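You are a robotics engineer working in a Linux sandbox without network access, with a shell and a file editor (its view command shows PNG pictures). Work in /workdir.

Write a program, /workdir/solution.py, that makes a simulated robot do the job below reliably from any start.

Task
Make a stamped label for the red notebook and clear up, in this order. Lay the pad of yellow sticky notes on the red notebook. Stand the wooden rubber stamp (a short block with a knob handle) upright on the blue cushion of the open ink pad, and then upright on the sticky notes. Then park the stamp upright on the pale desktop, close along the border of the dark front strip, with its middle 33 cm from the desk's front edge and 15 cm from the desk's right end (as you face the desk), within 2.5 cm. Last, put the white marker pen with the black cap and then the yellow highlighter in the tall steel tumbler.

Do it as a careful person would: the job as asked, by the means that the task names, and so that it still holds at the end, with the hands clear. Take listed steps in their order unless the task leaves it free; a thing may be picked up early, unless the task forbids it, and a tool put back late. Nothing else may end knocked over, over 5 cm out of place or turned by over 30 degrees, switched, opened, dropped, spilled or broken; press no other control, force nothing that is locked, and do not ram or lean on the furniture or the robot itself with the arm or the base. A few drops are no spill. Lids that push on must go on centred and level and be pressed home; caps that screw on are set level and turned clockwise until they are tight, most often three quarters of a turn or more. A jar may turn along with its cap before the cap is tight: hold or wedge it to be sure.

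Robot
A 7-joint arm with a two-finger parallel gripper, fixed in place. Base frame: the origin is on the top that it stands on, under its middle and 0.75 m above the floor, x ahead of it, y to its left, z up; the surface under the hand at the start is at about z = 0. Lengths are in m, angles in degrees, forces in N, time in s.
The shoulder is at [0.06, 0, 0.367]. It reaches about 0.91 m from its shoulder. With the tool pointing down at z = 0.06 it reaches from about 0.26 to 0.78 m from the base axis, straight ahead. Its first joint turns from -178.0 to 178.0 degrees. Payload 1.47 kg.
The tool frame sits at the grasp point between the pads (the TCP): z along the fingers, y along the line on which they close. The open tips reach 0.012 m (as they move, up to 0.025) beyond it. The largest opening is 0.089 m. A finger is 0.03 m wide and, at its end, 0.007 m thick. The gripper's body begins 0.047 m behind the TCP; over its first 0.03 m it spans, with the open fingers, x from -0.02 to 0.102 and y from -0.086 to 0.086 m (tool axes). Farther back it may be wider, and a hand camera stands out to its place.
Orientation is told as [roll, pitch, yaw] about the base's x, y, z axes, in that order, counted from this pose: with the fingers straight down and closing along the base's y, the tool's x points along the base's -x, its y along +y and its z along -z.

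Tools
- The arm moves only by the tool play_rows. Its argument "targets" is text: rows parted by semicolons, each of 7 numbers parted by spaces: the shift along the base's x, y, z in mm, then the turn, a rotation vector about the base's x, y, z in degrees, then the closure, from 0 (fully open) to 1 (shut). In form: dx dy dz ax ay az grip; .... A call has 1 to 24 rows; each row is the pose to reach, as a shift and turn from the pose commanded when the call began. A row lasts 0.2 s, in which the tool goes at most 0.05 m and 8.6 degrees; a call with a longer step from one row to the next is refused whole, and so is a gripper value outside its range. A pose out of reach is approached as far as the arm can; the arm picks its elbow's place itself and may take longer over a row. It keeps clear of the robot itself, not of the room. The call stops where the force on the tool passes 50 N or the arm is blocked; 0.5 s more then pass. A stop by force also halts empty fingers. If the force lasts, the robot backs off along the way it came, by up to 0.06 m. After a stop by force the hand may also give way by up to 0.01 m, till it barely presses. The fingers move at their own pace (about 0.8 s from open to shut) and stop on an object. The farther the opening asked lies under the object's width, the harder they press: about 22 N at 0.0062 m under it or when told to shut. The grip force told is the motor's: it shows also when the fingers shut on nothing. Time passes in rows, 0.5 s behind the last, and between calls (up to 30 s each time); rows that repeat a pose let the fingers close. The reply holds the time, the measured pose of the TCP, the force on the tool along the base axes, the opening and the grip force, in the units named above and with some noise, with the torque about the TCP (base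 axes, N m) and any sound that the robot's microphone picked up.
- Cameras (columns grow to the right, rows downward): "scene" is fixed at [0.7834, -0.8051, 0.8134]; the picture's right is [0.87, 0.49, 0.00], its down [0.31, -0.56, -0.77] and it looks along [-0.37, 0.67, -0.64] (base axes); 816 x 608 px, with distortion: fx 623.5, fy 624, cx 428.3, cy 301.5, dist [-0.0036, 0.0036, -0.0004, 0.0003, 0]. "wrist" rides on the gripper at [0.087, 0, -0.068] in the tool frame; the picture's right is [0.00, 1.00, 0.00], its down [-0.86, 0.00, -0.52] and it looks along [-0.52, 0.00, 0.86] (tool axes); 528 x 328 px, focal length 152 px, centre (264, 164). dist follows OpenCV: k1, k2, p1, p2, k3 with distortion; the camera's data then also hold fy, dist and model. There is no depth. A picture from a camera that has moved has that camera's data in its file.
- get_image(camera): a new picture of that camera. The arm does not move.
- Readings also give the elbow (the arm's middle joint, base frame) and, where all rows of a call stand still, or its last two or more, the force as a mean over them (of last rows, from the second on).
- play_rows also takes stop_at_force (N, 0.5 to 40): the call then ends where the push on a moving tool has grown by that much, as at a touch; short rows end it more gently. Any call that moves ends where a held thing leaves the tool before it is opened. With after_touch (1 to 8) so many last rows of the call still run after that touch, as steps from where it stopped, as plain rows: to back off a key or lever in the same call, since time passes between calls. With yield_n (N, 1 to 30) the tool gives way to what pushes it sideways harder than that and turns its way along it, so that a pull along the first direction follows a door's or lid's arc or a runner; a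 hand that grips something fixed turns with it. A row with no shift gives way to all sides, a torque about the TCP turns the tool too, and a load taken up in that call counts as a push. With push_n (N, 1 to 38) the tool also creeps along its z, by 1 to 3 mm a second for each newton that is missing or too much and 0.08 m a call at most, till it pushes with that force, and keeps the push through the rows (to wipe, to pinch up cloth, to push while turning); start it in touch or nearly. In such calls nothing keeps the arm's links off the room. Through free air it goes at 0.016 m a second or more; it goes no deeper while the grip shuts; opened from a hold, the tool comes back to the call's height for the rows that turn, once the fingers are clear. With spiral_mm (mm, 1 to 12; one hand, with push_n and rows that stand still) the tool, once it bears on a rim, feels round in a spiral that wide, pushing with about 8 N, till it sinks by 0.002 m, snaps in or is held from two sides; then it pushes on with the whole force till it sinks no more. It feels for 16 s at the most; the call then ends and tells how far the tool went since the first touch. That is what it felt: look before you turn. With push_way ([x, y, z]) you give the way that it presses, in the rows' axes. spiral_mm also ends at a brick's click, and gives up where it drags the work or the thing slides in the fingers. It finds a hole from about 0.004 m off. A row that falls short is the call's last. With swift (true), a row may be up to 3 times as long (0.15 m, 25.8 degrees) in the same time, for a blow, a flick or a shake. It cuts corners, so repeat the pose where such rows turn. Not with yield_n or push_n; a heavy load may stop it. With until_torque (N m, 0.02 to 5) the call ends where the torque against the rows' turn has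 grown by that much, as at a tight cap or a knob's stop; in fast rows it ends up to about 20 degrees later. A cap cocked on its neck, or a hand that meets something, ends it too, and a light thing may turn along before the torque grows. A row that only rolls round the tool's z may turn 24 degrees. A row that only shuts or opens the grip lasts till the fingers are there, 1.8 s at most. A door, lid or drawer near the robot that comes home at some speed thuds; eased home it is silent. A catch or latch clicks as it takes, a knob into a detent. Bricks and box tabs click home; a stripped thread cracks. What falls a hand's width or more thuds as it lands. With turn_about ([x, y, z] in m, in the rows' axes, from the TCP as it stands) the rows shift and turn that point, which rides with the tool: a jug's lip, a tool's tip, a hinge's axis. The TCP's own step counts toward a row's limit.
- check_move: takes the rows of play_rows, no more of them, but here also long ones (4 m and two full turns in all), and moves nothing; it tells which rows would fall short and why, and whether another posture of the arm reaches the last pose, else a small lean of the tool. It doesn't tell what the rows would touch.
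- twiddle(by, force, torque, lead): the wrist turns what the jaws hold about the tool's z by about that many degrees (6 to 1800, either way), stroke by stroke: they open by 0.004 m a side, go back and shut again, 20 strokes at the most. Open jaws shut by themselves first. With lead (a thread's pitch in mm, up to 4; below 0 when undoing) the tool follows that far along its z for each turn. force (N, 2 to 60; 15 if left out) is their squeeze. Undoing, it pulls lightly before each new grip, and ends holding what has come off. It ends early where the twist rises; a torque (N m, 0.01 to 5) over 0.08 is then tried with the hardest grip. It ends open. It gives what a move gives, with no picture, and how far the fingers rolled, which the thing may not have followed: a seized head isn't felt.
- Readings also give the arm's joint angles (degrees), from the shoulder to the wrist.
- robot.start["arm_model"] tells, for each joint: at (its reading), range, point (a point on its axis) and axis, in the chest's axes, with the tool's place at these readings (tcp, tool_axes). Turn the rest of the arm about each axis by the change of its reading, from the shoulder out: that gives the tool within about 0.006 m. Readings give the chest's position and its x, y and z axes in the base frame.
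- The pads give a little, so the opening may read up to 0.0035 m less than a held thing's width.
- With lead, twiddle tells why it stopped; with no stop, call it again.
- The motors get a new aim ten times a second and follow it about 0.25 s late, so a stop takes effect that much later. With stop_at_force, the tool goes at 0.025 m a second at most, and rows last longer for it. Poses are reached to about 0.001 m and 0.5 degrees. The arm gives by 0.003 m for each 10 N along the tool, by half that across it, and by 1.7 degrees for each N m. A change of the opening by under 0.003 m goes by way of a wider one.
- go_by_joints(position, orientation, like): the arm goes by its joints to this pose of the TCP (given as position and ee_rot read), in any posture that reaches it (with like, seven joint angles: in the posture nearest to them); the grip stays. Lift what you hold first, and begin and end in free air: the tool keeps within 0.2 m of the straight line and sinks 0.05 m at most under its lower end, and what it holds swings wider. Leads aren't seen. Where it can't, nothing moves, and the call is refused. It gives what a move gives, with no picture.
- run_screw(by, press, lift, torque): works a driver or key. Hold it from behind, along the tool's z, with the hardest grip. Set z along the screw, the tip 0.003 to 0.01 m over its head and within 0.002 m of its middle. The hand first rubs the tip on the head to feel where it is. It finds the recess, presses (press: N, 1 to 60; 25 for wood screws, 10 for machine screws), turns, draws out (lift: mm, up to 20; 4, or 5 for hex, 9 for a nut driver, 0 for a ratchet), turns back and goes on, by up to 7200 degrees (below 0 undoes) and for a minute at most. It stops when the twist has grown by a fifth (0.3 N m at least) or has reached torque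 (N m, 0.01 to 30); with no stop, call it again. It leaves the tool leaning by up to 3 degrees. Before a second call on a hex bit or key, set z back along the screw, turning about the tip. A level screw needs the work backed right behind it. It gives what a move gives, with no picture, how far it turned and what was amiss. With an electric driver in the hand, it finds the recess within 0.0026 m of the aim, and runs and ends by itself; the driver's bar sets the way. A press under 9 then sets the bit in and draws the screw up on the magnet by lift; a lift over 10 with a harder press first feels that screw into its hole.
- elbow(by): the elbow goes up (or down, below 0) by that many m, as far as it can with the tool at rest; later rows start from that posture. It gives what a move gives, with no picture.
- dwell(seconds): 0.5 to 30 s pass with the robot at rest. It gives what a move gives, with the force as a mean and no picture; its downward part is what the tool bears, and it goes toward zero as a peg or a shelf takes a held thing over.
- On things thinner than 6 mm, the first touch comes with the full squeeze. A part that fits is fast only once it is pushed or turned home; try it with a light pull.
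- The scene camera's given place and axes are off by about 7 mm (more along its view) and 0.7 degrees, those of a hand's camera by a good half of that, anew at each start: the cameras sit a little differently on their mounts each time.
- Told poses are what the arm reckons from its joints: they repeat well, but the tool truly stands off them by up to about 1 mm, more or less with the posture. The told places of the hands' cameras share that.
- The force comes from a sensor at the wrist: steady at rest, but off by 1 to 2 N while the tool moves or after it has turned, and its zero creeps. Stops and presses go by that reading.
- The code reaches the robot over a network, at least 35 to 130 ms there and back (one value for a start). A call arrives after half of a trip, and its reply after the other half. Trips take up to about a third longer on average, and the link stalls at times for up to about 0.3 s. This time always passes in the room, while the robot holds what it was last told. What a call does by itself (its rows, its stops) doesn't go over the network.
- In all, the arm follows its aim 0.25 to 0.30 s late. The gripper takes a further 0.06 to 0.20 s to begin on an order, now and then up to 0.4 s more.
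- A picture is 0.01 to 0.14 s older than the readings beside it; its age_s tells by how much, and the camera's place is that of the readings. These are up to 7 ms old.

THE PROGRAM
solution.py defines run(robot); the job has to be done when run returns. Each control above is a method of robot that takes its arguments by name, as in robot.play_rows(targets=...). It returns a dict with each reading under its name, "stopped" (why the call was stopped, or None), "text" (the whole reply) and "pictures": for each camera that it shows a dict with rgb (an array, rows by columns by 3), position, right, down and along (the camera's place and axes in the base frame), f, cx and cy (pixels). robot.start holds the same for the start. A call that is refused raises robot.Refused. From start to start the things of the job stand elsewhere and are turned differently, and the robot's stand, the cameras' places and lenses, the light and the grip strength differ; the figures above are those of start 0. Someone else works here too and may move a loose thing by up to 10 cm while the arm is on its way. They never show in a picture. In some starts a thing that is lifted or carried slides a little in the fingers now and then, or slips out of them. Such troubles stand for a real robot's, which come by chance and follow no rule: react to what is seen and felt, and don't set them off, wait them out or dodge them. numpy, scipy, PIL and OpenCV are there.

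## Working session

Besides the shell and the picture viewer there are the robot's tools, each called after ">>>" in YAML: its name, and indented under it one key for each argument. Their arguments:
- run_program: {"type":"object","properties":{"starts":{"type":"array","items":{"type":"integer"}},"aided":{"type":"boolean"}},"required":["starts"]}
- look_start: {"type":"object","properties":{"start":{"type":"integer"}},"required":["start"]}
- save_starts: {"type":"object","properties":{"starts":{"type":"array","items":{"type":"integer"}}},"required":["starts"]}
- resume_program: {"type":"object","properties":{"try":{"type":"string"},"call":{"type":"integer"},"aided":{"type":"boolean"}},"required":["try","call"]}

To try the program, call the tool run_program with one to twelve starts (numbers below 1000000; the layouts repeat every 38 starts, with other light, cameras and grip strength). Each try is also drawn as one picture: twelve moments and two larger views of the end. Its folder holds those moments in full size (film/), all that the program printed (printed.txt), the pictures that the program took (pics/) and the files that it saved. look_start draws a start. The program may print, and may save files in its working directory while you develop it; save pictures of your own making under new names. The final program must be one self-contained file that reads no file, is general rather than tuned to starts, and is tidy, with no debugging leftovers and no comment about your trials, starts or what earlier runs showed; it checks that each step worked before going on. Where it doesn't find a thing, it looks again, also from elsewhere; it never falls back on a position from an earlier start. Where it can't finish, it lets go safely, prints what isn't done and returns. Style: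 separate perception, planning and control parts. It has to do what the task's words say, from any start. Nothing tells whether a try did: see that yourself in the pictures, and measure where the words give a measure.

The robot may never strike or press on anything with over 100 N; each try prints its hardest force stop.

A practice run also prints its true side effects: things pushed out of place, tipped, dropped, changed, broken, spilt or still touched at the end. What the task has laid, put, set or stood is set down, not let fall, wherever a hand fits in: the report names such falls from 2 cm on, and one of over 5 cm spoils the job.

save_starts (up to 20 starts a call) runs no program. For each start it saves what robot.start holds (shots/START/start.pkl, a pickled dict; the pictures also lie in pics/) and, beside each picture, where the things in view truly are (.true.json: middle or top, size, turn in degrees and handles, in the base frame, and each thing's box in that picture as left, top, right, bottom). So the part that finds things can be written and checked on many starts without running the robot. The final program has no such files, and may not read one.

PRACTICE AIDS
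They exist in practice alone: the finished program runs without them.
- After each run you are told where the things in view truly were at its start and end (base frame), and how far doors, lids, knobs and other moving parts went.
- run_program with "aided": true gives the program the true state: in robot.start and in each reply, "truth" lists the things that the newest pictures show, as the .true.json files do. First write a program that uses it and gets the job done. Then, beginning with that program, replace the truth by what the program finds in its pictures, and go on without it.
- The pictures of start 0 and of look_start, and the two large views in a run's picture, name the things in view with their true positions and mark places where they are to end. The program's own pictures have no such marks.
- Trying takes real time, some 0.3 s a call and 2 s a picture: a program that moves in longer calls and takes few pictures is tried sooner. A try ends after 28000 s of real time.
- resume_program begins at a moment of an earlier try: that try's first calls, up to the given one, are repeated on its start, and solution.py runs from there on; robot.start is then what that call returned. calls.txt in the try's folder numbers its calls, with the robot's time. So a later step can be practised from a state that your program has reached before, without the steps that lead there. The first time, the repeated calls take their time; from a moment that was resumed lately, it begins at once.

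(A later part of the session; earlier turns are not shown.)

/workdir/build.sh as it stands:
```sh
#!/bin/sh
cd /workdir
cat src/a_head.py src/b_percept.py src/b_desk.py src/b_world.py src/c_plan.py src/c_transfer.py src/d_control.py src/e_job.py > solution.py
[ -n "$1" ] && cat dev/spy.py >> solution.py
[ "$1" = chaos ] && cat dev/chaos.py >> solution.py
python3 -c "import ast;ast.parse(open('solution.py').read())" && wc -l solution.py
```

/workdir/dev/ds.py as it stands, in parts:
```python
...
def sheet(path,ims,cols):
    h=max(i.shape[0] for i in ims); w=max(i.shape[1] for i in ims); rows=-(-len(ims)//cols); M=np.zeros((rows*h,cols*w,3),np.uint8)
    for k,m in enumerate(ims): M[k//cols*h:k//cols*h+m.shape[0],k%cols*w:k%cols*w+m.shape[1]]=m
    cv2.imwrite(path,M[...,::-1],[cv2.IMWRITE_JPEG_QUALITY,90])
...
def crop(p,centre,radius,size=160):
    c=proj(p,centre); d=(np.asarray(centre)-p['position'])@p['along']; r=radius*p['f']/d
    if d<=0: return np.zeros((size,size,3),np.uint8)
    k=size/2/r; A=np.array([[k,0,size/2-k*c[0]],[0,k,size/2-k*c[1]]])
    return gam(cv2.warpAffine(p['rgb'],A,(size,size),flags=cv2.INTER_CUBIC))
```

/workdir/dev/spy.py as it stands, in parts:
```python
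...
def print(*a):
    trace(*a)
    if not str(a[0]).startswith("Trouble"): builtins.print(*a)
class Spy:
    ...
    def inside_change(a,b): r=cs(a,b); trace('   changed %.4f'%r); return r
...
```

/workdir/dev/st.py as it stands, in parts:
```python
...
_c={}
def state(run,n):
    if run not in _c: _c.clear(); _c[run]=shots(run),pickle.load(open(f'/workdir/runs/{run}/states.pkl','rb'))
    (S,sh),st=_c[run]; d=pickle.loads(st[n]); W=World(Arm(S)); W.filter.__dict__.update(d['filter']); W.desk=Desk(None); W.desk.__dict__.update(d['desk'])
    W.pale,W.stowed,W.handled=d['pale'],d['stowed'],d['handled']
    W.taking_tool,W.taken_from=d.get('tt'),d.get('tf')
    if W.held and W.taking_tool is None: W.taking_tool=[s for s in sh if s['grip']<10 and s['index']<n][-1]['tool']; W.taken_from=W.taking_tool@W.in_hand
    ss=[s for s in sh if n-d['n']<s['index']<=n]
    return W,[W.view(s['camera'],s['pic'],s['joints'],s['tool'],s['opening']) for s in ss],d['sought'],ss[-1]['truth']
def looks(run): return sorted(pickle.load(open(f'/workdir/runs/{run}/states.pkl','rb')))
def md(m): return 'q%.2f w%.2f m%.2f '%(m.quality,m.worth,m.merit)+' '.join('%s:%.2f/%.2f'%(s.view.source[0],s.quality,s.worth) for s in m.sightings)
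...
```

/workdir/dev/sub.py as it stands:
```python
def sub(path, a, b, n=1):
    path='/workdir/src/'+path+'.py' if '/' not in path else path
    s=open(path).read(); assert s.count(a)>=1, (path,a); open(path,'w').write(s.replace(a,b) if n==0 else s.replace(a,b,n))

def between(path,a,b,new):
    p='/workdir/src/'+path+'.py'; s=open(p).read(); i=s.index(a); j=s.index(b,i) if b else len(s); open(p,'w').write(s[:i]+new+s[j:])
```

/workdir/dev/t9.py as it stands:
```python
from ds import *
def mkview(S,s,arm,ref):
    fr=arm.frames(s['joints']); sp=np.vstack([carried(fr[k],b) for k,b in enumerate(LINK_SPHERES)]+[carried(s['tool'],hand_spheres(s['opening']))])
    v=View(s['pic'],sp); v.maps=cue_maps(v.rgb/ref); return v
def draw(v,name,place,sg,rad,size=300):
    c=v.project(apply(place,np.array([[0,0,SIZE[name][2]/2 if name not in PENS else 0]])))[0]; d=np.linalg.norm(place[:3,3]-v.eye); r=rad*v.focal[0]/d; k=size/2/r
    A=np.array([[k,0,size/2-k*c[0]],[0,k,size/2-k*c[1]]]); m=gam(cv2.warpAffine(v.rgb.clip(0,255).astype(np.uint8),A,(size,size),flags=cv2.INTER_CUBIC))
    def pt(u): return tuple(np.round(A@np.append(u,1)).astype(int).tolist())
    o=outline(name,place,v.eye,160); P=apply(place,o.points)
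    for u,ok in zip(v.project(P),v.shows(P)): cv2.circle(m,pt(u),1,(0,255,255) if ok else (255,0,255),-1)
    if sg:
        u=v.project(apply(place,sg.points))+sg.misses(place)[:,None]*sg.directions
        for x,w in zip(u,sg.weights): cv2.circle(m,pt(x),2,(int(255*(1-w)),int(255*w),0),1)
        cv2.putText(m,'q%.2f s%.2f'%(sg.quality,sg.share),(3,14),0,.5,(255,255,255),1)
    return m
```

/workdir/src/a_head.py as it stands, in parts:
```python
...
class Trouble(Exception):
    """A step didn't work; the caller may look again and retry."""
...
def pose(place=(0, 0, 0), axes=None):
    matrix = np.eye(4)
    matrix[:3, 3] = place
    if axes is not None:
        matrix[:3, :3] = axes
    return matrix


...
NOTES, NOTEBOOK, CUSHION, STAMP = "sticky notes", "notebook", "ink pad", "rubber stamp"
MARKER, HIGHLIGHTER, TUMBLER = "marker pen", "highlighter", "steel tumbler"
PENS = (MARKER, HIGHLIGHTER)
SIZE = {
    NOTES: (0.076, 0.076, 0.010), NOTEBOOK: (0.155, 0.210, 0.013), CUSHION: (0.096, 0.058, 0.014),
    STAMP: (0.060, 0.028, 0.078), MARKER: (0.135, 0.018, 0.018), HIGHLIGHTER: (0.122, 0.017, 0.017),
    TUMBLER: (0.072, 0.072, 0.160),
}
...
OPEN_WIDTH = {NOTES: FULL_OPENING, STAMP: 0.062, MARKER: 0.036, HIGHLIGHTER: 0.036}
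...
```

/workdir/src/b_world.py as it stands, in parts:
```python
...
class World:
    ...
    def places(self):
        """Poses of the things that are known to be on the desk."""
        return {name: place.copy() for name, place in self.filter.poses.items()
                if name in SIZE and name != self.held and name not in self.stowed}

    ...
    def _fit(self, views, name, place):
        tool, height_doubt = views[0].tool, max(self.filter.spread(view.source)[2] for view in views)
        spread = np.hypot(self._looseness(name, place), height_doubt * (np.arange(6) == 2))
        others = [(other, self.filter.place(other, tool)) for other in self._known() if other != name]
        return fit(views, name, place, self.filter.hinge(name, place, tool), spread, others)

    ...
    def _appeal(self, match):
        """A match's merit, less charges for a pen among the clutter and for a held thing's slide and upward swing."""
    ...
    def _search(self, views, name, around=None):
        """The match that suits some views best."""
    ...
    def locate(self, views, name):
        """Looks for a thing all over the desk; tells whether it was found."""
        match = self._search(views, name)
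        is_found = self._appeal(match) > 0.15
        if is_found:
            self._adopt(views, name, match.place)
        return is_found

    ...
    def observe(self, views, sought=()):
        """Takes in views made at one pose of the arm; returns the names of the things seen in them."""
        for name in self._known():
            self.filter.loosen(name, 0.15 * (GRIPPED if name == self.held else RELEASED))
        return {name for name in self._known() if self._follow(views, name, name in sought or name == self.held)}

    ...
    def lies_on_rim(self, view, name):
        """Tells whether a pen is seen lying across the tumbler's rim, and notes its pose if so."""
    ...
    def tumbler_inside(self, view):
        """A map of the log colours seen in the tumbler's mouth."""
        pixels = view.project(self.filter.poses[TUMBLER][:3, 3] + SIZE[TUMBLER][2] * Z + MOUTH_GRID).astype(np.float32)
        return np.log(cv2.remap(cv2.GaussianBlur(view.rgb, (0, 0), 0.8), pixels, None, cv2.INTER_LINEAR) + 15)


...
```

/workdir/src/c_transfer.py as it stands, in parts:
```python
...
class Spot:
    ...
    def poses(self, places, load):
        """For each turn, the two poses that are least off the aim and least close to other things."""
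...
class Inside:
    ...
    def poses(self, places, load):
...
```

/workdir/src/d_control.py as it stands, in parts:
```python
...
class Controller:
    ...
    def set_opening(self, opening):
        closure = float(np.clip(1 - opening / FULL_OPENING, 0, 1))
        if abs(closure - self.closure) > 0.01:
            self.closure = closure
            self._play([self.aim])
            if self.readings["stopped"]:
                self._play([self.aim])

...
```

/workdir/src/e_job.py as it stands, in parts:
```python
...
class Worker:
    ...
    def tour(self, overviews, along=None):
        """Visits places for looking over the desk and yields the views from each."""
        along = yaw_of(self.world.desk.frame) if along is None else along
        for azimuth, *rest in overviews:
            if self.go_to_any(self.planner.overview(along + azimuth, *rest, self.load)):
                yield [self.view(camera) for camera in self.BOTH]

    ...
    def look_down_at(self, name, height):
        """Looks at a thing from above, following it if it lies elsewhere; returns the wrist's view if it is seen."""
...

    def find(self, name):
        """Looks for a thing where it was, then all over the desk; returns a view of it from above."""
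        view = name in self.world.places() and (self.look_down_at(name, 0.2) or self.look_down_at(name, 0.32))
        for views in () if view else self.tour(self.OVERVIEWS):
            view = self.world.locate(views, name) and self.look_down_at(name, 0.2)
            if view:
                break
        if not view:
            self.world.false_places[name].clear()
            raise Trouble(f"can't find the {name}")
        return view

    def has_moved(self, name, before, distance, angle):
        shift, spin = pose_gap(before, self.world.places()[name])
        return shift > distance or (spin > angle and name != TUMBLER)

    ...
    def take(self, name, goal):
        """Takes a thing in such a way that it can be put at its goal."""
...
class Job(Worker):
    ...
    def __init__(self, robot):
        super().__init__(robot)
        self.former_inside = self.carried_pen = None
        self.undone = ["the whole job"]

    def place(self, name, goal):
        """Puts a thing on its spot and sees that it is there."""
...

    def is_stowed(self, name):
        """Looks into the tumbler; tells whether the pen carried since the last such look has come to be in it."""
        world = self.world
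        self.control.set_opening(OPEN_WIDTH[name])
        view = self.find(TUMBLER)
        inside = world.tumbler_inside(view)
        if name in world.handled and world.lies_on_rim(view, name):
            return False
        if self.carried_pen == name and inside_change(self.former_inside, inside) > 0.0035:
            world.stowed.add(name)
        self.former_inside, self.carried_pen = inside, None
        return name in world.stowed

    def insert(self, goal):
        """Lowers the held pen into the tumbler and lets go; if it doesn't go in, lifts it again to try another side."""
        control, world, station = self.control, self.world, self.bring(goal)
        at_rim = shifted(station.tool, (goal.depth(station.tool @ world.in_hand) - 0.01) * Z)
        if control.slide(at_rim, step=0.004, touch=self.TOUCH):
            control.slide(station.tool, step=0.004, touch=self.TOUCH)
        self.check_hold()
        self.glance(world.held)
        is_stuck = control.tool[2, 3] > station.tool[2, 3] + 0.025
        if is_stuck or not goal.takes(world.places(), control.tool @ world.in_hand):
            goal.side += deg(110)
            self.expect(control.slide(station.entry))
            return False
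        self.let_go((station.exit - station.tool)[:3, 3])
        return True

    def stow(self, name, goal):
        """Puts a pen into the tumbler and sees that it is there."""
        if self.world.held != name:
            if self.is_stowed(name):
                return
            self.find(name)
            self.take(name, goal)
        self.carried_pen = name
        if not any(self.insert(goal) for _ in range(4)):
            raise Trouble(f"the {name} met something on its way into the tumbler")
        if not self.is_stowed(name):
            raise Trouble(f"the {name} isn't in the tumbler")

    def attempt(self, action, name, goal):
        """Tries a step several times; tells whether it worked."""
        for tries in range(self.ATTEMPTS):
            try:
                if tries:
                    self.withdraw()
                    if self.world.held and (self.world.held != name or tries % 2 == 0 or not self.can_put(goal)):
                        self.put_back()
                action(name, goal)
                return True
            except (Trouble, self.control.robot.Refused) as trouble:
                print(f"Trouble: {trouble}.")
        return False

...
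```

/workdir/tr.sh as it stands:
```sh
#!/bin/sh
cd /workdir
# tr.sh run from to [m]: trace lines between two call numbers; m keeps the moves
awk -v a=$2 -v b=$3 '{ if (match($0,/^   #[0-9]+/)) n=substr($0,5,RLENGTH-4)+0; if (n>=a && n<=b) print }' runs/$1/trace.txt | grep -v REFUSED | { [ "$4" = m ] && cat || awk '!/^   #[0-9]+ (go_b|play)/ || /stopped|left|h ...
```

```bash
cd /workdir/dev && cat > /tmp/ed.py <<'EOF'
from sub import *
between('e_job','    def find(self, name):','    def has_moved(','''    def search(self, name):
        """Looks for a thing where it was, then all over the desk; returns a view of it from above, or None."""
        view = name in self.world.places() and (self.look_down_at(name, 0.2) or self.look_down_at(name, 0.32))
        for views in () if view else self.tour(self.OVERVIEWS):
            view = self.world.locate(views, name) and self.look_down_at(name, 0.2)
            if view:
                break
        return view or None

    def find(self, name):
        view = self.search(name)
        if not view:
            self.world.false_places[name].clear()
            raise Trouble(f"can't find the {name}")
        return view

''')
between('e_job','    def is_stowed(self, name):','    def insert(self, goal):','''    def tumbler_has_filled(self, pen):
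        """Looks into the tumbler; tells whether its inside has changed since the first look made for a pen."""
        self.control.set_opening(OPEN_WIDTH[pen])
        view = self.find(TUMBLER)
        inside = self.world.tumbler_inside(view)
        if pen in self.world.handled and self.world.lies_on_rim(view, pen):
            return False
        return inside_change(self.first_insides.setdefault(pen, inside), inside) > 0.0035

''')
between('e_job','    def stow(self, name, goal):','    def attempt(','''    def stow(self, name, goal):
        """Puts a pen into the tumbler and sees that it is there; one that has slipped may have fallen in already."""
        is_held = self.world.held == name
        if is_held or not self.tumbler_has_filled(name) or self.search(name):
            if not is_held:
                self.find(name)
                self.take(name, goal)
            if not any(self.insert(goal) for _ in range(4)):
                raise Trouble(f"the {name} met something on its way into the tumbler")
            if not self.tumbler_has_filled(name):
                raise Trouble(f"the {name} isn't in the tumbler")
        self.world.stowed.add(name)

''')
sub('e_job','        self.former_inside = self.carried_pen = None\n','        self.first_insides = {}\n')
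EOF
PYTHONPATH=. python3 /tmp/ed.py; cd ..; ./build.sh; cd dev; export OMP_NUM_THREADS=1 OPENBLAS_NUM_THREADS=1; cat ds.py | head -30; cat > in9.py <<'EOF'
from st import *
import glob,os
from multiprocessing import Pool
def one(run):
    n=[k for k in looks(run)][0]; W,vs,so,T=state(run,n); S,sh=_c[run][0]; out=[]
    early=[s for s in sh if s['index']<n-1][2:]
    for a,b in zip(early[::2],early[1::2]):
        vs=[W.view(s['camera'],s['pic'],s['joints'],s['tool'],s['opening']) for s in (a,b)]
        for name in PENS:
            W.false_places={k:[] for k in SIZE}; real=W.filter.poses[name]; W.handled={name}
            W.false_places[name]=[real@pose(d*X) for d in (-.09,-.045,0,.045,.09)]
            m=W._search(vs,name); ap=W._appeal(m)
            out.append((round(ap,2),run,a['index'],name[:4],md(m),None if m.place is None else m.place[:3,3].round(2).tolist()))
    return out
from st import _c
with Pool(2) as p: R=sum(p.map(one,[os.path.basename(d) for d in sorted(glob.glob('/workdir/runs/03[128]*'))],1),[])
R.sort(reverse=True); print(len(R),sum(r[0]>.15 for r in R))
for r in R[:14]: print(*r)
EOF
timeout 570 python3 in9.py
```

```text
2386 solution.py
from lib import *
import glob
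def shots(run):
    """list of dict(camera, pic, joints, opening, tool, truth(dict), index)"""
    L=pickle.load(open(f'/workdir/runs/{run}/log.pkl','rb')); out=[]; T={}; last=None
    for i,(n,kw,r) in enumerate(L):
        if 'position' in r: last=r
        now={}
        for t in r.get('truth') or []:
            k=t['name']+(' body' if t['name']=='ink pad' and 'centre' in t else ''); now[k]=t
        T={**T,**now}
        for cam,p in (r.get('pictures') or {}).items():
            R=Rotation.from_euler('xyz',last['ee_rot'],degrees=True).as_matrix()@np.diag([-1.,1,-1])
            out.append(dict(camera=cam,pic=p,joints=deg(last['joint angles']),opening=last['finger_gap'],grip=last['grasp_force'],tool=pose(last['position'],R),truth=T,now=now,index=i))
    return L[0][2],out
RUNS=sorted(os.path.basename(os.path.dirname(p)) for p in glob.glob('/workdir/runs/01[01]*/log.pkl')+glob.glob('/workdir/runs/009*/log.pkl'))
def proj(c,P):
    d=np.asarray(P,float)-c['position']; x=d@c['right']; y=d@c['down']; z=d@c['along']
    return np.stack([c['f']*x/z+c['cx'],c.get('fy',c['f'])*y/z+c['cy']],-1)
def sheet(path,ims,cols):
    h=max(i.shape[0] for i in ims); w=max(i.shape[1] for i in ims); rows=-(-len(ims)//cols); M=np.zeros((rows*h,cols*w,3),np.uint8)
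    for k,m in enumerate(ims): M[k//cols*h:k//cols*h+m.shape[0],k%cols*w:k%cols*w+m.shape[1]]=m
    cv2.imwrite(path,M[...,::-1],[cv2.IMWRITE_JPEG_QUALITY,90])
def gam(m): return (255*(m/255.)**.7).astype(np.uint8)
def crop(p,centre,radius,size=160):
    c=proj(p,centre); d=(np.asarray(centre)-p['position'])@p['along']; r=radius*p['f']/d
    if d<=0: return np.zeros((size,size,3),np.uint8)
    k=size/2/r; A=np.array([[k,0,size/2-k*c[0]],[0,k,size/2-k*c[1]]])
    return gam(cv2.warpAffine(p['rgb'],A,(size,size),flags=cv2.INTER_CUBIC))
180 11
0.23 038_start176 6 mark q0.56 w1.42 m0.23 w:0.54/0.51 s:0.57/0.91 [0.65, 0.06, 0.02]
0.23 032_start166 7 mark q0.54 w1.67 m0.23 w:0.55/0.75 s:0.52/0.93 [0.29, -0.36, 0.01]
0.22 038_start175 3 mark q0.64 w1.33 m0.32 w:0.64/0.63 s:0.64/0.70 [0.21, 0.2, 0.01]
0.21 038_start170 6 mark q0.54 w1.49 m0.21 w:0.52/0.53 s:0.55/0.96 [0.41, -0.16, 0.01]
0.2 032_start161 6 mark q0.53 w1.48 m0.20 w:0.50/0.58 s:0.56/0.90 [0.62, -0.19, 0.01]
0.19 032_start161 9 mark q0.58 w1.06 m0.19 w:0.81/0.19 s:0.53/0.87 [0.59, -0.16, 0.01]
0.19 032_start160 3 mark q0.58 w1.64 m0.29 w:0.57/0.64 s:0.58/1.00 [0.21, 0.2, 0.01]
0.17 032_start161 3 mark q0.51 w1.46 m0.17 w:0.50/0.56 s:0.52/0.90 [0.59, -0.16, 0.01]
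0.16 038_start174 6 mark q0.53 w1.19 m0.16 w:0.55/0.54 s:0.51/0.66 [-0.17, -0.33, 0.01]
0.16 032_start165 9 mark q0.57 w0.97 m0.16 s:0.57/0.97 [0.23, -0.05, 0.01]
0.16 032_start159 9 mark q0.57 w0.96 m0.16 s:0.57/0.96 [0.32, -0.2, 0.01]
0.15 038_start176 9 high q0.48 w1.73 m0.15 w:0.41/0.77 s:0.54/0.97 [0.84, -0.22, 0.0]
0.14 038_start169 9 mark q0.56 w0.87 m0.14 s:0.56/0.87 [0.19, -0.13, 0.01]
0.14 032_start160 9 high q0.56 w0.87 m0.14 w:0.56/0.51 s:0.56/0.36 [0.58, -0.21, 0.02]
```

```bash
cd /workdir/dev && export OMP_NUM_THREADS=1 OPENBLAS_NUM_THREADS=1; cat > in10.py <<'EOF'
from st import *
import glob,os
from st import _c
from multiprocessing import Pool
def one(run):
    n=[k for k in looks(run)][0]; W,vs,so,T=state(run,n); S,sh=_c[run][0]; out=[]
    early=[s for s in sh if s['index']<n-1][2:]
    for name in (*PENS,STAMP,NOTES):
        real=W.filter.poses[name]; q=[]
        for a,b in zip(early[::2],early[1::2]):
            vs=[W.view(s['camera'],s['pic'],s['joints'],s['tool'],s['opening']) for s in (a,b)]
            m=W._fit(vs,name,real); q.append((round(m.quality,2),round(m.worth,1)))
        out.append((name,run,q))
    return out
with Pool(2) as p: R=sum(p.map(one,[os.path.basename(d) for d in sorted(glob.glob('/workdir/runs/03[128]*')+glob.glob('/workdir/runs/028*'))],1),[])
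for name in (*PENS,STAMP,NOTES):
    allq=np.array([q for r in R if r[0]==name for q,w in r[2] if w>.5]); best=np.sort([max([q for q,w in r[2] if w>.5] or [0]) for r in R if r[0]==name])
    print(name,len(allq),np.percentile(allq,[1,5,25,50]).round(2),'best per run',best[:6])
EOF
timeout 570 python3 in10.py
```

```text
marker pen 120 [0.65 0.7  0.74 0.79] best per run [0.69 0.71 0.71 0.72 0.74 0.75]
highlighter 118 [0.66 0.77 0.86 0.91] best per run [0.79 0.83 0.83 0.84 0.85 0.86]
rubber stamp 124 [0.68 0.75 0.81 0.84] best per run [0.75 0.78 0.79 0.8  0.81 0.81]
sticky notes 126 [0.85 0.87 0.9  0.92] best per run [0.89 0.89 0.89 0.89 0.89 0.89]
```

```bash
cd /workdir/dev && cat > /tmp/ed.py <<'EOF'
from sub import *
between('e_job','    def search(self, name):','    def has_moved(','''    def look_near(self, name):
        """Looks for a thing around where it was; returns a view of it from above if it is seen."""
        return name in self.world.places() and (self.look_down_at(name, 0.2) or self.look_down_at(name, 0.32))

    def find(self, name):
        """Looks for a thing around where it was, then all over the desk; returns a view of it from above."""
        view = self.look_near(name)
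        for views in () if view else self.tour(self.OVERVIEWS):
            view = self.world.locate(views, name) and self.look_down_at(name, 0.2)
            if view:
                break
        if not view:
            self.world.false_places[name].clear()
            raise Trouble(f"can't find the {name}")
        return view

''')
between('e_job','    def stow(self, name, goal):','    def attempt(','''    def stow(self, name, goal):
        """Puts a pen into the tumbler and sees that it is there; one that has slipped may have fallen in already."""
        if self.world.held != name:
            if self.tumbler_has_filled(name) and not self.look_near(name):
                return self.world.stowed.add(name)
            self.find(name)
            self.take(name, goal)
        if not any(self.insert(goal) for _ in range(4)):
            raise Trouble(f"the {name} met something on its way into the tumbler")
        if not self.tumbler_has_filled(name):
            raise Trouble(f"the {name} isn't in the tumbler")
        return self.world.stowed.add(name)

'''.replace('''                return self.world.stowed.add(name)
''','''                self.world.stowed.add(name)
                return
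''').replace('return self.world.stowed','self.world.stowed'))
sub('b_world','''        is_found = self._appeal(match) > 0.15
''','''        is_found = self._appeal(match) > max(0.15, 0.2 * match.worth * (name in PENS and name in self.handled))
''')
EOF
PYTHONPATH=. python3 /tmp/ed.py; cd ..; ./build.sh; grep -n -B8 "changed 0.0041\|changed 0.0021" runs/03[28]*/trace.txt | grep -v "go_b\|play\|REFUSED" | sed 's/runs.//; s/.trace.txt//' | cut -c1-140; ./tr.sh 038_start174 85 250 | cut -c1-130 | head -120
```

```text
2387 solution.py
032_start160-274-Trouble: the highlighter slipped out of the fingers.
032_start160-275- withdraw 
032_start160-276- find steel tumbler
032_start160-278-   #204 look w 0.1s seen hiinnorusttu | steel  e[-1, -1, -2] y-10/106 t0/0
032_start160:279:   changed 0.0021
--
038_start179-255- let_go 
038_start179-256-   MOVED marker pen [0.39  0.038 0.072] 10.0 -> [0.395 0.035 0.072] -12.0
038_start179-260- find steel tumbler
038_start179-262-   #195 look w 0.1s seen innorusttu | steel  e[0, 0, 0] y2/-80 t0/0
038_start179:263:   changed 0.0041
#85 look w 1.6s rubber e[5,-1,-4] y77/-103 t84/109
#87 look ws 2.4s rubber e[5,-1,-3] y77/-103 t88/109
#89 look w 1.7s rubber e[4,-1,-2] y77/-103 t87/109
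approach rubber stamp
#92 look w 1.2s rubber e[-8,1,-3] y76/-103 t91/109
approach rubber stamp
#94 look w 1.0s rubber e[-8,2,-3] y76/-103 t93/109
grasp rubber stamp
adopt rubber stamp e[-48,8,-1] y159/-103 t108/109
#97 look w 0.7s rubber e[-48,8,-1] y159/-103 t108/109
find rubber stamp
adopt rubber stamp e[0,-2,-5] y73/-103 t84/109
#100 look w 1.7s rubber e[0,-2,-5] y73/-103 t84/109
adopt rubber stamp e[0,-2,3] y-19/-103 t107/109
#102 look ws 2.4s rubber e[0,-2,3] y-19/-103 t107/109
adopt rubber stamp e[5,-2,-1] y-104/-103 t86/109
#104 look w 1.6s rubber e[5,-2,-1] y-104/-103 t86/109
adopt rubber stamp e[1,-1,2] y-179/-103 t108/109
#106 look ws 2.2s rubber e[1,-1,2] y-179/-103 t108/109
approach rubber stamp
adopt rubber stamp e[46,-5,13] y95/-103 t90/109
#109 look w 0.8s rubber e[46,-5,13] y95/-103 t90/109
approach rubber stamp
adopt rubber stamp e[4,305,-15] y-154/-103 t89/109
#112 look w 1.2s rubber e[4,305,-15] y-154/-103 t89/109
approach rubber stamp
Trouble: can't reach the rubber stamp.
withdraw 
find rubber stamp
adopt rubber stamp e[1,0,1] y177/-103 t106/109
adopt rubber stamp e[4,-2,-2] y-104/-103 t86/109
#118 look w 1.1s rubber e[4,-2,-2] y-104/-103 t86/109
adopt rubber stamp e[1,-1,2] y-175/-103 t107/109
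#120 look ws 2.2s rubber e[1,-1,2] y-175/-103 t107/109
approach rubber stamp
adopt rubber stamp e[45,-17,14] y-112/-103 t87/109
#124 look w 0.9s rubber e[45,-17,14] y-112/-103 t87/109
approach rubber stamp
adopt rubber stamp e[-253,70,-15] y90/-103 t94/109
#127 look w 1.3s rubber e[-253,70,-15] y90/-103 t94/109
approach rubber stamp
adopt rubber stamp e[-27,270,-1] y34/-103 t108/109
#130 look w 1.1s rubber e[-27,270,-1] y34/-103 t108/109
approach rubber stamp
Trouble: can't reach the rubber stamp.
withdraw 
find rubber stamp
adopt rubber stamp e[1,0,2] y-179/-103 t105/109
adopt rubber stamp e[5,-2,-1] y-104/-103 t85/109
#137 look w 1.1s rubber e[5,-2,-1] y-104/-103 t85/109
adopt rubber stamp e[1,-1,2] y177/-103 t108/109
#139 look ws 1.5s rubber e[1,-1,2] y177/-103 t108/109
approach rubber stamp
adopt rubber stamp e[44,-2,13] y102/-103 t91/109
#143 look w 1.0s rubber e[44,-2,13] y102/-103 t91/109
approach rubber stamp
adopt rubber stamp e[100,6,11] y-110/-103 t97/109
#146 look w 0.8s rubber e[100,6,11] y-110/-103 t97/109
approach rubber stamp
adopt rubber stamp e[23,10,6] y-70/-103 t100/109
#151 look w 1.5s rubber e[23,10,6] y-70/-103 t100/109
approach rubber stamp
#156 look w 1.1s rubber UNSEEN e[23,10,6] y-70/-103 t100/109
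find rubber stamp
adopt rubber stamp e[-2,-2,-9] y-108/-103 t94/109
#158 look w 1.5s rubber e[-2,-2,-9] y-108/-103 t94/109
#160 look ws 1.9s rubber e[0,-1,-2] y-104/-103 t101/109
adopt rubber stamp e[5,-2,0] y-105/-103 t88/109
#162 look w 1.5s rubber e[5,-2,0] y-105/-103 t88/109
approach rubber stamp
#165 look w 0.9s rubber e[5,-2,-4] y-104/-103 t97/109
approach rubber stamp
#167 look w 0.9s rubber e[5,-1,-4] y-104/-103 t100/109
grasp rubber stamp
adopt rubber stamp e[-23,2,3] y-28/-103 t109/109
#170 look w 0.8s rubber e[-23,2,3] y-28/-103 t109/109
find rubber stamp
adopt rubber stamp e[1,-1,0] y4/-103 t107/109
#174 look w 1.0s rubber e[1,-1,0] y4/-103 t107/109
#176 look ws 1.4s rubber e[0,-1,3] y15/-103 t108/109
adopt rubber stamp e[5,-2,-1] y76/-103 t87/109
#178 look w 1.2s rubber e[5,-2,-1] y76/-103 t87/109
adopt rubber stamp e[1,0,2] y-19/-103 t107/109
#180 look ws 2.1s rubber e[1,0,2] y-19/-103 t107/109
Trouble: can't get hold of the rubber stamp.
withdraw 
find rubber stamp
adopt rubber stamp e[3,15,-9] y-72/-103 t82/109
adopt rubber stamp e[-10,8,14] y-8/-103 t4/109
#185 look w 1.7s rubber e[-10,8,14] y-8/-103 t4/109
#187 look ws 2.4s rubber e[-10,7,13] y-7/-103 t4/109
#189 look w 1.5s rubber e[-10,6,13] y-7/-103 t4/109
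approach rubber stamp
#192 look w 1.6s rubber UNSEEN e[-10,6,13] y-7/-103 t4/109
find rubber stamp
#194 look w 1.4s rubber e[-10,6,13] y-6/-103 t4/109
grasp rubber stamp
#198 look w 1.2s rubber UNSEEN e[-10,6,13] y-6/-103 t4/109
find rubber stamp
#203 look w 1.7s rubber e[-9,6,13] y-5/-103 t4/109
approach rubber stamp
#205 look w 1.8s rubber UNSEEN e[-9,6,13] y-5/-103 t4/109
find rubber stamp
#207 look w 1.6s rubber e[-9,6,13] y-5/-103 t4/109
grasp rubber stamp
#211 look w 1.5s rubber UNSEEN e[-9,6,13] y-5/-103 t4/109
MOVED sticky notes [ 0.157 -0.396  0.018] 87.0 -> [ 0.167 -0.4    0.018] 90.0
find rubber stamp
#216 look w 1.6s rubber e[-9,9,15] y-5/-107 t4/105
approach rubber stamp
adopt rubber stamp e[-10,-10,-1] y116/-107 t108/105
#218 look w 1.6s rubber e[-10,-10,-1] y116/-107 t108/105
approach rubber stamp
adopt rubber stamp e[2,-9,10] y150/-107 t115/105
#223 look w 1.7s rubber e[2,-9,10] y150/-107 t115/105
approach rubber stamp
adopt rubber stamp e[96,-21,24] y163/-107 t106/105
#228 look w 1.4s rubber e[96,-21,24] y163/-107 t106/105
approach rubber stamp
adopt rubber stamp e[-11,6,8] y-11/-107 t3/105
```

```bash
cd /workdir/dev && cat > /tmp/ed.py <<'EOF'
from sub import *
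sub('e_job','''        if not self.tumbler_has_filled(name):
            raise''','''        if not self.tumbler_has_filled(name) and self.look_near(name):
            raise''')
EOF
PYTHONPATH=. python3 /tmp/ed.py; cd ..; ./build.sh; cd dev; export OMP_NUM_THREADS=1 OPENBLAS_NUM_THREADS=1; cat > g6.py <<'EOF'
from st import *
import sys
run=sys.argv[1]; ims=[]
for n in map(int,sys.argv[2:]):
    W,vs,so,T=state(run,n); W.false_places={k:[] for k in SIZE}; W.dropped=STAMP; W.observe(vs,so); v=vs[0]
    m=W._fit([v],STAMP,W.filter.poses[STAMP]); print(n,md(m),T[STAMP]['centre'],T[STAMP]['yaw'],T[STAMP]['tilt'])
    ims.append(crop(dict(rgb=v.rgb.astype(np.uint8),**{k:x for k,x in [s for s in __import__('st')._c[run][0][1] if s['index']==n-len(vs)+1][0]['pic'].items() if k!='rgb'}),T[STAMP]['centre'],.08,300))
    ims.append(draw(v,STAMP,m.place,m.sightings[0] if m.sightings else None,.08,300))
sheet('/tmp/ex.jpg',ims,4)
EOF
python3 g6.py 038_start174 85 94 97 104 109 185; sed -n 1,253p ../src/b_percept.py
```

```text
2387 solution.py
85 q0.76 w0.77 m0.28 w:0.76/0.77 [0.079, -0.385, 0.024] -103.0 109
94 q0.67 w0.92 m0.25 w:0.67/0.92 [0.079, -0.385, 0.024] -103.0 109
97 q0.69 w0.96 m0.28 w:0.69/0.96 [0.079, -0.385, 0.024] -103.0 109
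104 q0.74 w1.00 m0.34 w:0.74/1.00 [0.079, -0.385, 0.024] -103.0 109
109 q0.82 w1.00 m0.42 w:0.82/1.00 [0.079, -0.385, 0.024] -103.0 109
185 q0.68 w0.82 m0.23 w:0.68/0.82 [0.079, -0.385, 0.024] -103.0 109


# =============================================================================
# Perception
# =============================================================================

RED, BLUE, YELLOW, WOOD, DARK, LIGHT, EDGE = range(7)
CUE_CHANNEL = np.array([0, 1, 2, 3, 4, 4, 4])
CUE_SIGN = np.array([1, 1, 1, 1, -1, 1, 1], np.float32)
CUE_FLOOR = np.array([0.3, 0.3, 0.3, 0.8, 0.1, 0.1, 0.1], np.float32)
CUE_FULL = np.array([0.45, 0.45, 0.45, 0.45, 0.22, 0.1, 0.15], np.float32)
USUAL_BIAS, HALO_SPREAD = np.array([0.5, 0, 0]), 0.8
FINEST_PIXEL = 0.0005


def cue_maps(rgb):
    """Per pixel: how red, blue, yellow and wood-coloured it is, and how bright (desktop = 1)."""
    soft = cv2.GaussianBlur(rgb, (0, 0), 0.7)
    logs = np.log(soft + 0.06)
    r, y = logs[..., 0] - logs[..., 1], logs[..., 1] - logs[..., 2]
    orange = r - 0.45 * y
    shadow_tint = np.interp(soft.mean(-1), (0.11, 0.2, 0.55), (0, 0.13, 0)).astype(np.float32)
    colours = [(r - 1.2 * np.maximum(y, 0) - 0.1) / 0.35, (-y - 0.5 * r - 0.18) / 0.35,
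               np.min([(y - 0.07) / 0.24, (-orange - 0.05) / 0.12, (r + 0.35) / 0.15], 0),
               np.min([(y - shadow_tint - 0.07) / 0.16, (orange + 0.14) / 0.1, (0.27 - orange) / 0.1], 0)]
    return np.stack([*np.clip(colours, 0, 1), cv2.GaussianBlur(rgb.mean(-1), (0, 0), 0.5)])


def contrast(inner, outer, cues):
    """The step from inside to outside in the direction that a cue expects, and its strength (-1 to 1)."""
    step = np.where(cues == EDGE, np.maximum(outer - inner, 0.6 * (inner - outer)), CUE_SIGN[cues] * (inner - outer))
    return step, np.clip(step / (inner + outer + CUE_FLOOR[cues]) / CUE_FULL[cues], -1, 1)


class Solid:
    """A convex part of a thing, with the cue that tells it from what is around it."""

    def __init__(self, cue, corners):
        self.cue, self.corners = cue, np.asarray(corners, float)
        self.planes = np.unique(ConvexHull(self.corners).equations.round(6), axis=0)

    @np.errstate(divide="ignore", invalid="ignore")
    def entry(self, eye, points, grown):
        """Where sight lines enter it, as a part of the way to their points; inf if they don't."""
        rates = (points - eye) @ self.planes[:, :3].T
        parts = (grown - self.planes[:, 3] - self.planes[:, :3] @ eye) / rates
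        enter, leave = np.where(rates < 0, parts, 0).max(1), np.where(rates > 0, parts, np.inf).min(1)
        return np.where(enter < leave, enter, np.inf)

    def silhouette(self, eye):
        """Starts and ends of the edges that bound it as seen from an eye, clockwise."""
        rays = self.corners - eye
        along = unit(unit(rays).mean(0))
        right = unit(np.cross(along, (0.36, 0.48, 0.8)))
        flat = rays @ np.stack([right, np.cross(along, right)], 1) / (rays @ along)[:, None]
        order = cv2.convexHull(flat.astype(np.float32), returnPoints=False)[:, 0]
        return self.corners[order], self.corners[np.roll(order, -1)]


def slab(cue, xs, ys, zs):
    return Solid(cue, list(itertools.product(xs, ys, zs)))


def turned(cue, profile, lying=False):
    """Solid of revolution from (height, radius) pairs, about z or, lying, about x."""
    corners = np.vstack([radius * heading(deg(np.arange(0, 360, 18))) + height * Z for height, radius in profile])
    return Solid(cue, np.roll(corners, 1, 1) if lying else corners)


PARTS = {
    NOTES: [slab(YELLOW, (-0.038, 0.038), (-0.038, 0.038), (0, 0.010)),
            slab(LIGHT, (-0.038, 0.038), (-0.038, 0.038), (0.0095, 0.010))],
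    NOTEBOOK: [slab(RED, (-0.076, 0.076), (-0.106, 0.106), (0.011, 0.013))],
    CUSHION: [slab(BLUE, (-0.049, 0.049), (-0.030, 0.030), (0.013, 0.014)),
              slab(DARK, (-0.054, 0.054), (-0.036, 0.107), (0, 0.012))],
    STAMP: [turned(WOOD, [(0.046, 0.007), (0.056, 0.0125), (KNOB_HEIGHT, KNOB_RADIUS), (0.073, 0.013), (0.078, 0.009)]),
            turned(WOOD, [(BLOCK_HEIGHT, 0.007), (0.05, 0.007)]),
            slab(WOOD, (-0.030, 0.030), (-0.014, 0.014), (0.004, BLOCK_HEIGHT))],
    MARKER: [turned(DARK, [(0.0195, 0.009), (0.0675, 0.0085)], True),
             turned(LIGHT, [(-0.06, 0.0085), (0.0195, 0.0085)], True),
             turned(DARK, [(-0.0675, 0.0075), (-0.06, 0.008)], True)],
    HIGHLIGHTER: [turned(YELLOW, [(-0.053, 0.0083), (0.055, 0.0085), (0.061, 0.005)], True),
                  turned(LIGHT, [(-0.061, 0.008), (-0.053, 0.0083)], True)],
    TUMBLER: [turned(EDGE, [(0, 0.032), (0.01, 0.0355), (0.16, 0.0365)])],
}
# One side of the stamp's block bears a white label, which may face up when the stamp lies.
LYING_STAMP = PARTS[STAMP][:2] + [Solid(EDGE, PARTS[STAMP][2].corners)]
STAND_PLATE = slab(EDGE, (-0.135, 0.135), (-0.13, 0.225), (0.07, 0.10))


@dataclass
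class Outline:
    """Points on a thing's outline in its own frame, with outward normals, tangents and cues."""
    points: np.ndarray
    normals: np.ndarray
    tangents: np.ndarray
    cues: np.ndarray

    def __getitem__(self, chosen):
        return Outline(self.points[chosen], self.normals[chosen], self.tangents[chosen], self.cues[chosen])


def outline(name, place, eye, count=80):
    """About count points on the outlines of a thing's parts; short sides get more than their share."""
    parts = LYING_STAMP if name == STAMP and place[2, 2] < 0.5 else PARTS[name]
    eye = (eye - place[:3, 3]) @ place[:3, :3]
    edges = [part.silhouette(eye) for part in parts]
    starts, ends = (np.vstack([edge[k] for edge in edges]) for k in (0, 1))
    owners = np.repeat(np.arange(len(edges)), [len(edge[0]) for edge in edges])
    spans = np.cross(unit(ends - eye), unit(starts - eye))
    lengths, normals = np.linalg.norm(spans, axis=1), unit(spans)
    shares = lengths / np.sqrt((normals @ normals.T > 0.8) @ lengths + 1e-9)
    along = np.interp((np.arange(count) + 0.5) / count, np.append(0, np.cumsum(shares)) / shares.sum(),
                      np.arange(len(shares) + 1))
    edge = along.astype(int)
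    points = starts[edge] + (0.06 + 0.88 * (along - edge))[:, None] * (ends - starts)[edge]
    cues = np.array([part.cue for part in parts])[owners[edge]]
    shown = np.ones(count, bool)
    for k, part in enumerate(parts if len(edges) > 1 else ()):
        entry = part.entry(eye, points, -0.0004)
        shown &= (owners[edge] == k) | (entry > np.where((cues == part.cue) & (cues < DARK), 9, 1))
    return Outline(points, normals[edge], unit(ends - starts)[edge], cues)[shown]


class View:
    """A picture with its camera's pose, the tool's pose and the robot's parts that may hide things."""

    def __init__(self, source, picture, pose_filter, tool, spheres):
        self.source, self.filter, self.tool = source, pose_filter, tool
        self.focal = np.array([picture["f"], picture.get("fy", picture["f"])], np.float32)
        self.centre = np.array([picture["cx"], picture["cy"]], np.float32)
        self.rgb = picture["rgb"].astype(np.float32)
        if picture.get("dist") is not None:
            matrix = np.array([[self.focal[0], 0, self.centre[0]], [0, self.focal[1], self.centre[1]], [0, 0, 1]])
            self.rgb = cv2.undistort(self.rgb, matrix, np.array(picture["dist"], float))
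        axes = np.column_stack([picture["right"], picture["down"], picture["along"]])
        self.told = pose(picture["position"], Rotation.from_matrix(axes).as_matrix())
        self.spheres = spheres[np.linalg.norm(spheres[:, :3] - self.eye, axis=1) > spheres[:, 3] + 0.03]
        self.maps = None

    @property
    def camera(self):
        return self.told @ self.filter.poses[self.source]

    @property
    def eye(self):
        return self.camera[:3, 3]

    def blur(self, place):
        """By how many pixels a place may show off, as the camera's pose isn't known exactly."""
        doubt = self.filter.spread(self.source)
        return np.hypot(0.7, 0.5 * self.focal[0] * (doubt[0] / np.linalg.norm(place[:3, 3] - self.eye) + doubt[3]))

    def pixels(self, points):
        """Where points in the camera's frame show."""
        depths = np.maximum(points[..., 2], 1e-4)
        return np.stack([points[..., k] / depths * self.focal[k] + self.centre[k] for k in (0, 1)], -1)

    def frames(self, pixels):
        return ((pixels > 2) & (pixels < np.array(self.rgb.shape[1::-1]) - 3)).all(-1)

    def project(self, points):
        return self.pixels((points - self.eye) @ self.camera[:3, :3])

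    def sample(self, pixels, channels):
        """Values at pixels (m, n, 2), each of the n columns from its own channel."""
        height, width = self.maps.shape[1:]
        columns = np.clip(pixels[..., 0], 0, width - 1).astype(np.float32)
        rows = (np.clip(pixels[..., 1], 0, height - 1) + channels * height).astype(np.float32)
        return cv2.remap(self.maps.reshape(-1, width), columns, rows, cv2.INTER_LINEAR)

    def shows(self, points, others=()):
        """Which points (n, 3) are in the picture and not behind the robot or other things."""
        shown = self.frames(self.project(points))
        rays, centres = points - self.eye, self.spheres[:, :3] - self.eye
        lengths = np.linalg.norm(rays, axis=1)[:, None]
        along = rays @ centres.T / lengths
        nearest = np.clip(along, 0, lengths + 0.003)
        misses = dot(centres, centres) - 2 * nearest * along + nearest ** 2
        shown &= (misses > (self.spheres[:, 3] + 0.002 + 1.5 * nearest / self.focal[0]) ** 2).all(1)
        shown &= STAND_PLATE.entry(self.eye, points, 0.003) > 1
        for name, place in others:
            inverse = np.linalg.inv(place)
            eye, local = apply(inverse, self.eye[None])[0], apply(inverse, points)
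            for part in PARTS[name]:
                shown &= part.entry(eye, local, 0.002) > 1 - 0.008 / lengths[:, 0]
        return shown

    @cached_property
    def desktop_shown(self):
        """Per pixel: 0 where the robot hides the desktop's plane, else 1."""
        height, width = self.rgb.shape[:2]
        pixels = np.dstack(np.meshgrid(np.arange(3, width, 6), np.arange(3, height, 6)))
        rays = np.dstack([(pixels - self.centre) / self.focal, np.ones(pixels.shape[:2])]) @ self.camera[:3, :3].T
        points = self.eye + rays * self.eye[2] / np.maximum(-rays[..., 2:], 0.1)
        shown = ndimage.binary_erosion(self.shows(points.reshape(-1, 3)).reshape(pixels.shape[:2]))
        return cv2.resize(shown.astype(np.uint8), (width, height), interpolation=cv2.INTER_NEAREST)

    @cached_property
    def _desktop_logs(self):
        return np.where(self.desktop_shown[..., None], np.log(self.rgb + 6), np.float32(np.nan))

    def colours(self, points):
        """Log colours at points (m, n, 3) on the desktop; nan where they aren't seen."""
        pixels = np.clip(self.project(points), -9, 9999).astype(np.float32)
        return cv2.remap(self._desktop_logs, pixels[..., 0], pixels[..., 1], cv2.INTER_LINEAR,
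                         borderValue=(np.nan,) * 3)


def nudged(place, change, pivot):
    """A pose after a small shift and a turn about a pivot, both in the parent's axes."""
    spin = cv2.Rodrigues(np.asarray(change[3:], float))[0]
    return pose(pivot + change[:3] + spin @ (place[:3, 3] - pivot), spin @ place[:3, :3])


@dataclass
class Sighting:
    """A thing's outline matched to the edges in one picture.

    The edges may be biased in three ways: colours bleed outwards, and the picture is shifted in u and v.
    """
    view: View
    points: np.ndarray
    directions: np.ndarray
    bias_slopes: np.ndarray
    edges: np.ndarray
    weights: np.ndarray
    share: float
    pixel_size: float

    @property
    def quality(self):
        return self.weights.mean()

    @property
    def worth(self):
        """1 for a whole thing seen from close by, less for part of it or from afar."""
        return self.share / max(1.0, 500 * self.pixel_size)

    def misses(self, place, bias=USUAL_BIAS):
        """How far the edges lie outside the outline of a pose, in pixels."""
        return self.edges - self.bias_slopes @ bias - dot(self.view.project(apply(place, self.points)), self.directions)

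    def slopes(self, place, hinge):
        """Change of the outline's pixels per shift along a frame's axes and per turn about them."""
        points, camera = apply(place, self.points), self.view.camera
        local = (points - camera[:3, 3]) @ camera[:3, :3]
        across = self.directions * self.view.focal / local[:, 2:]
        pull = np.column_stack([across, -dot(across, local[:, :2]) / local[:, 2]]) @ camera[:3, :3].T
        return np.hstack([pull @ hinge[:3, :3], np.cross(points - hinge[:3, 3], pull) @ hinge[:3, :3]])


@dataclass
```

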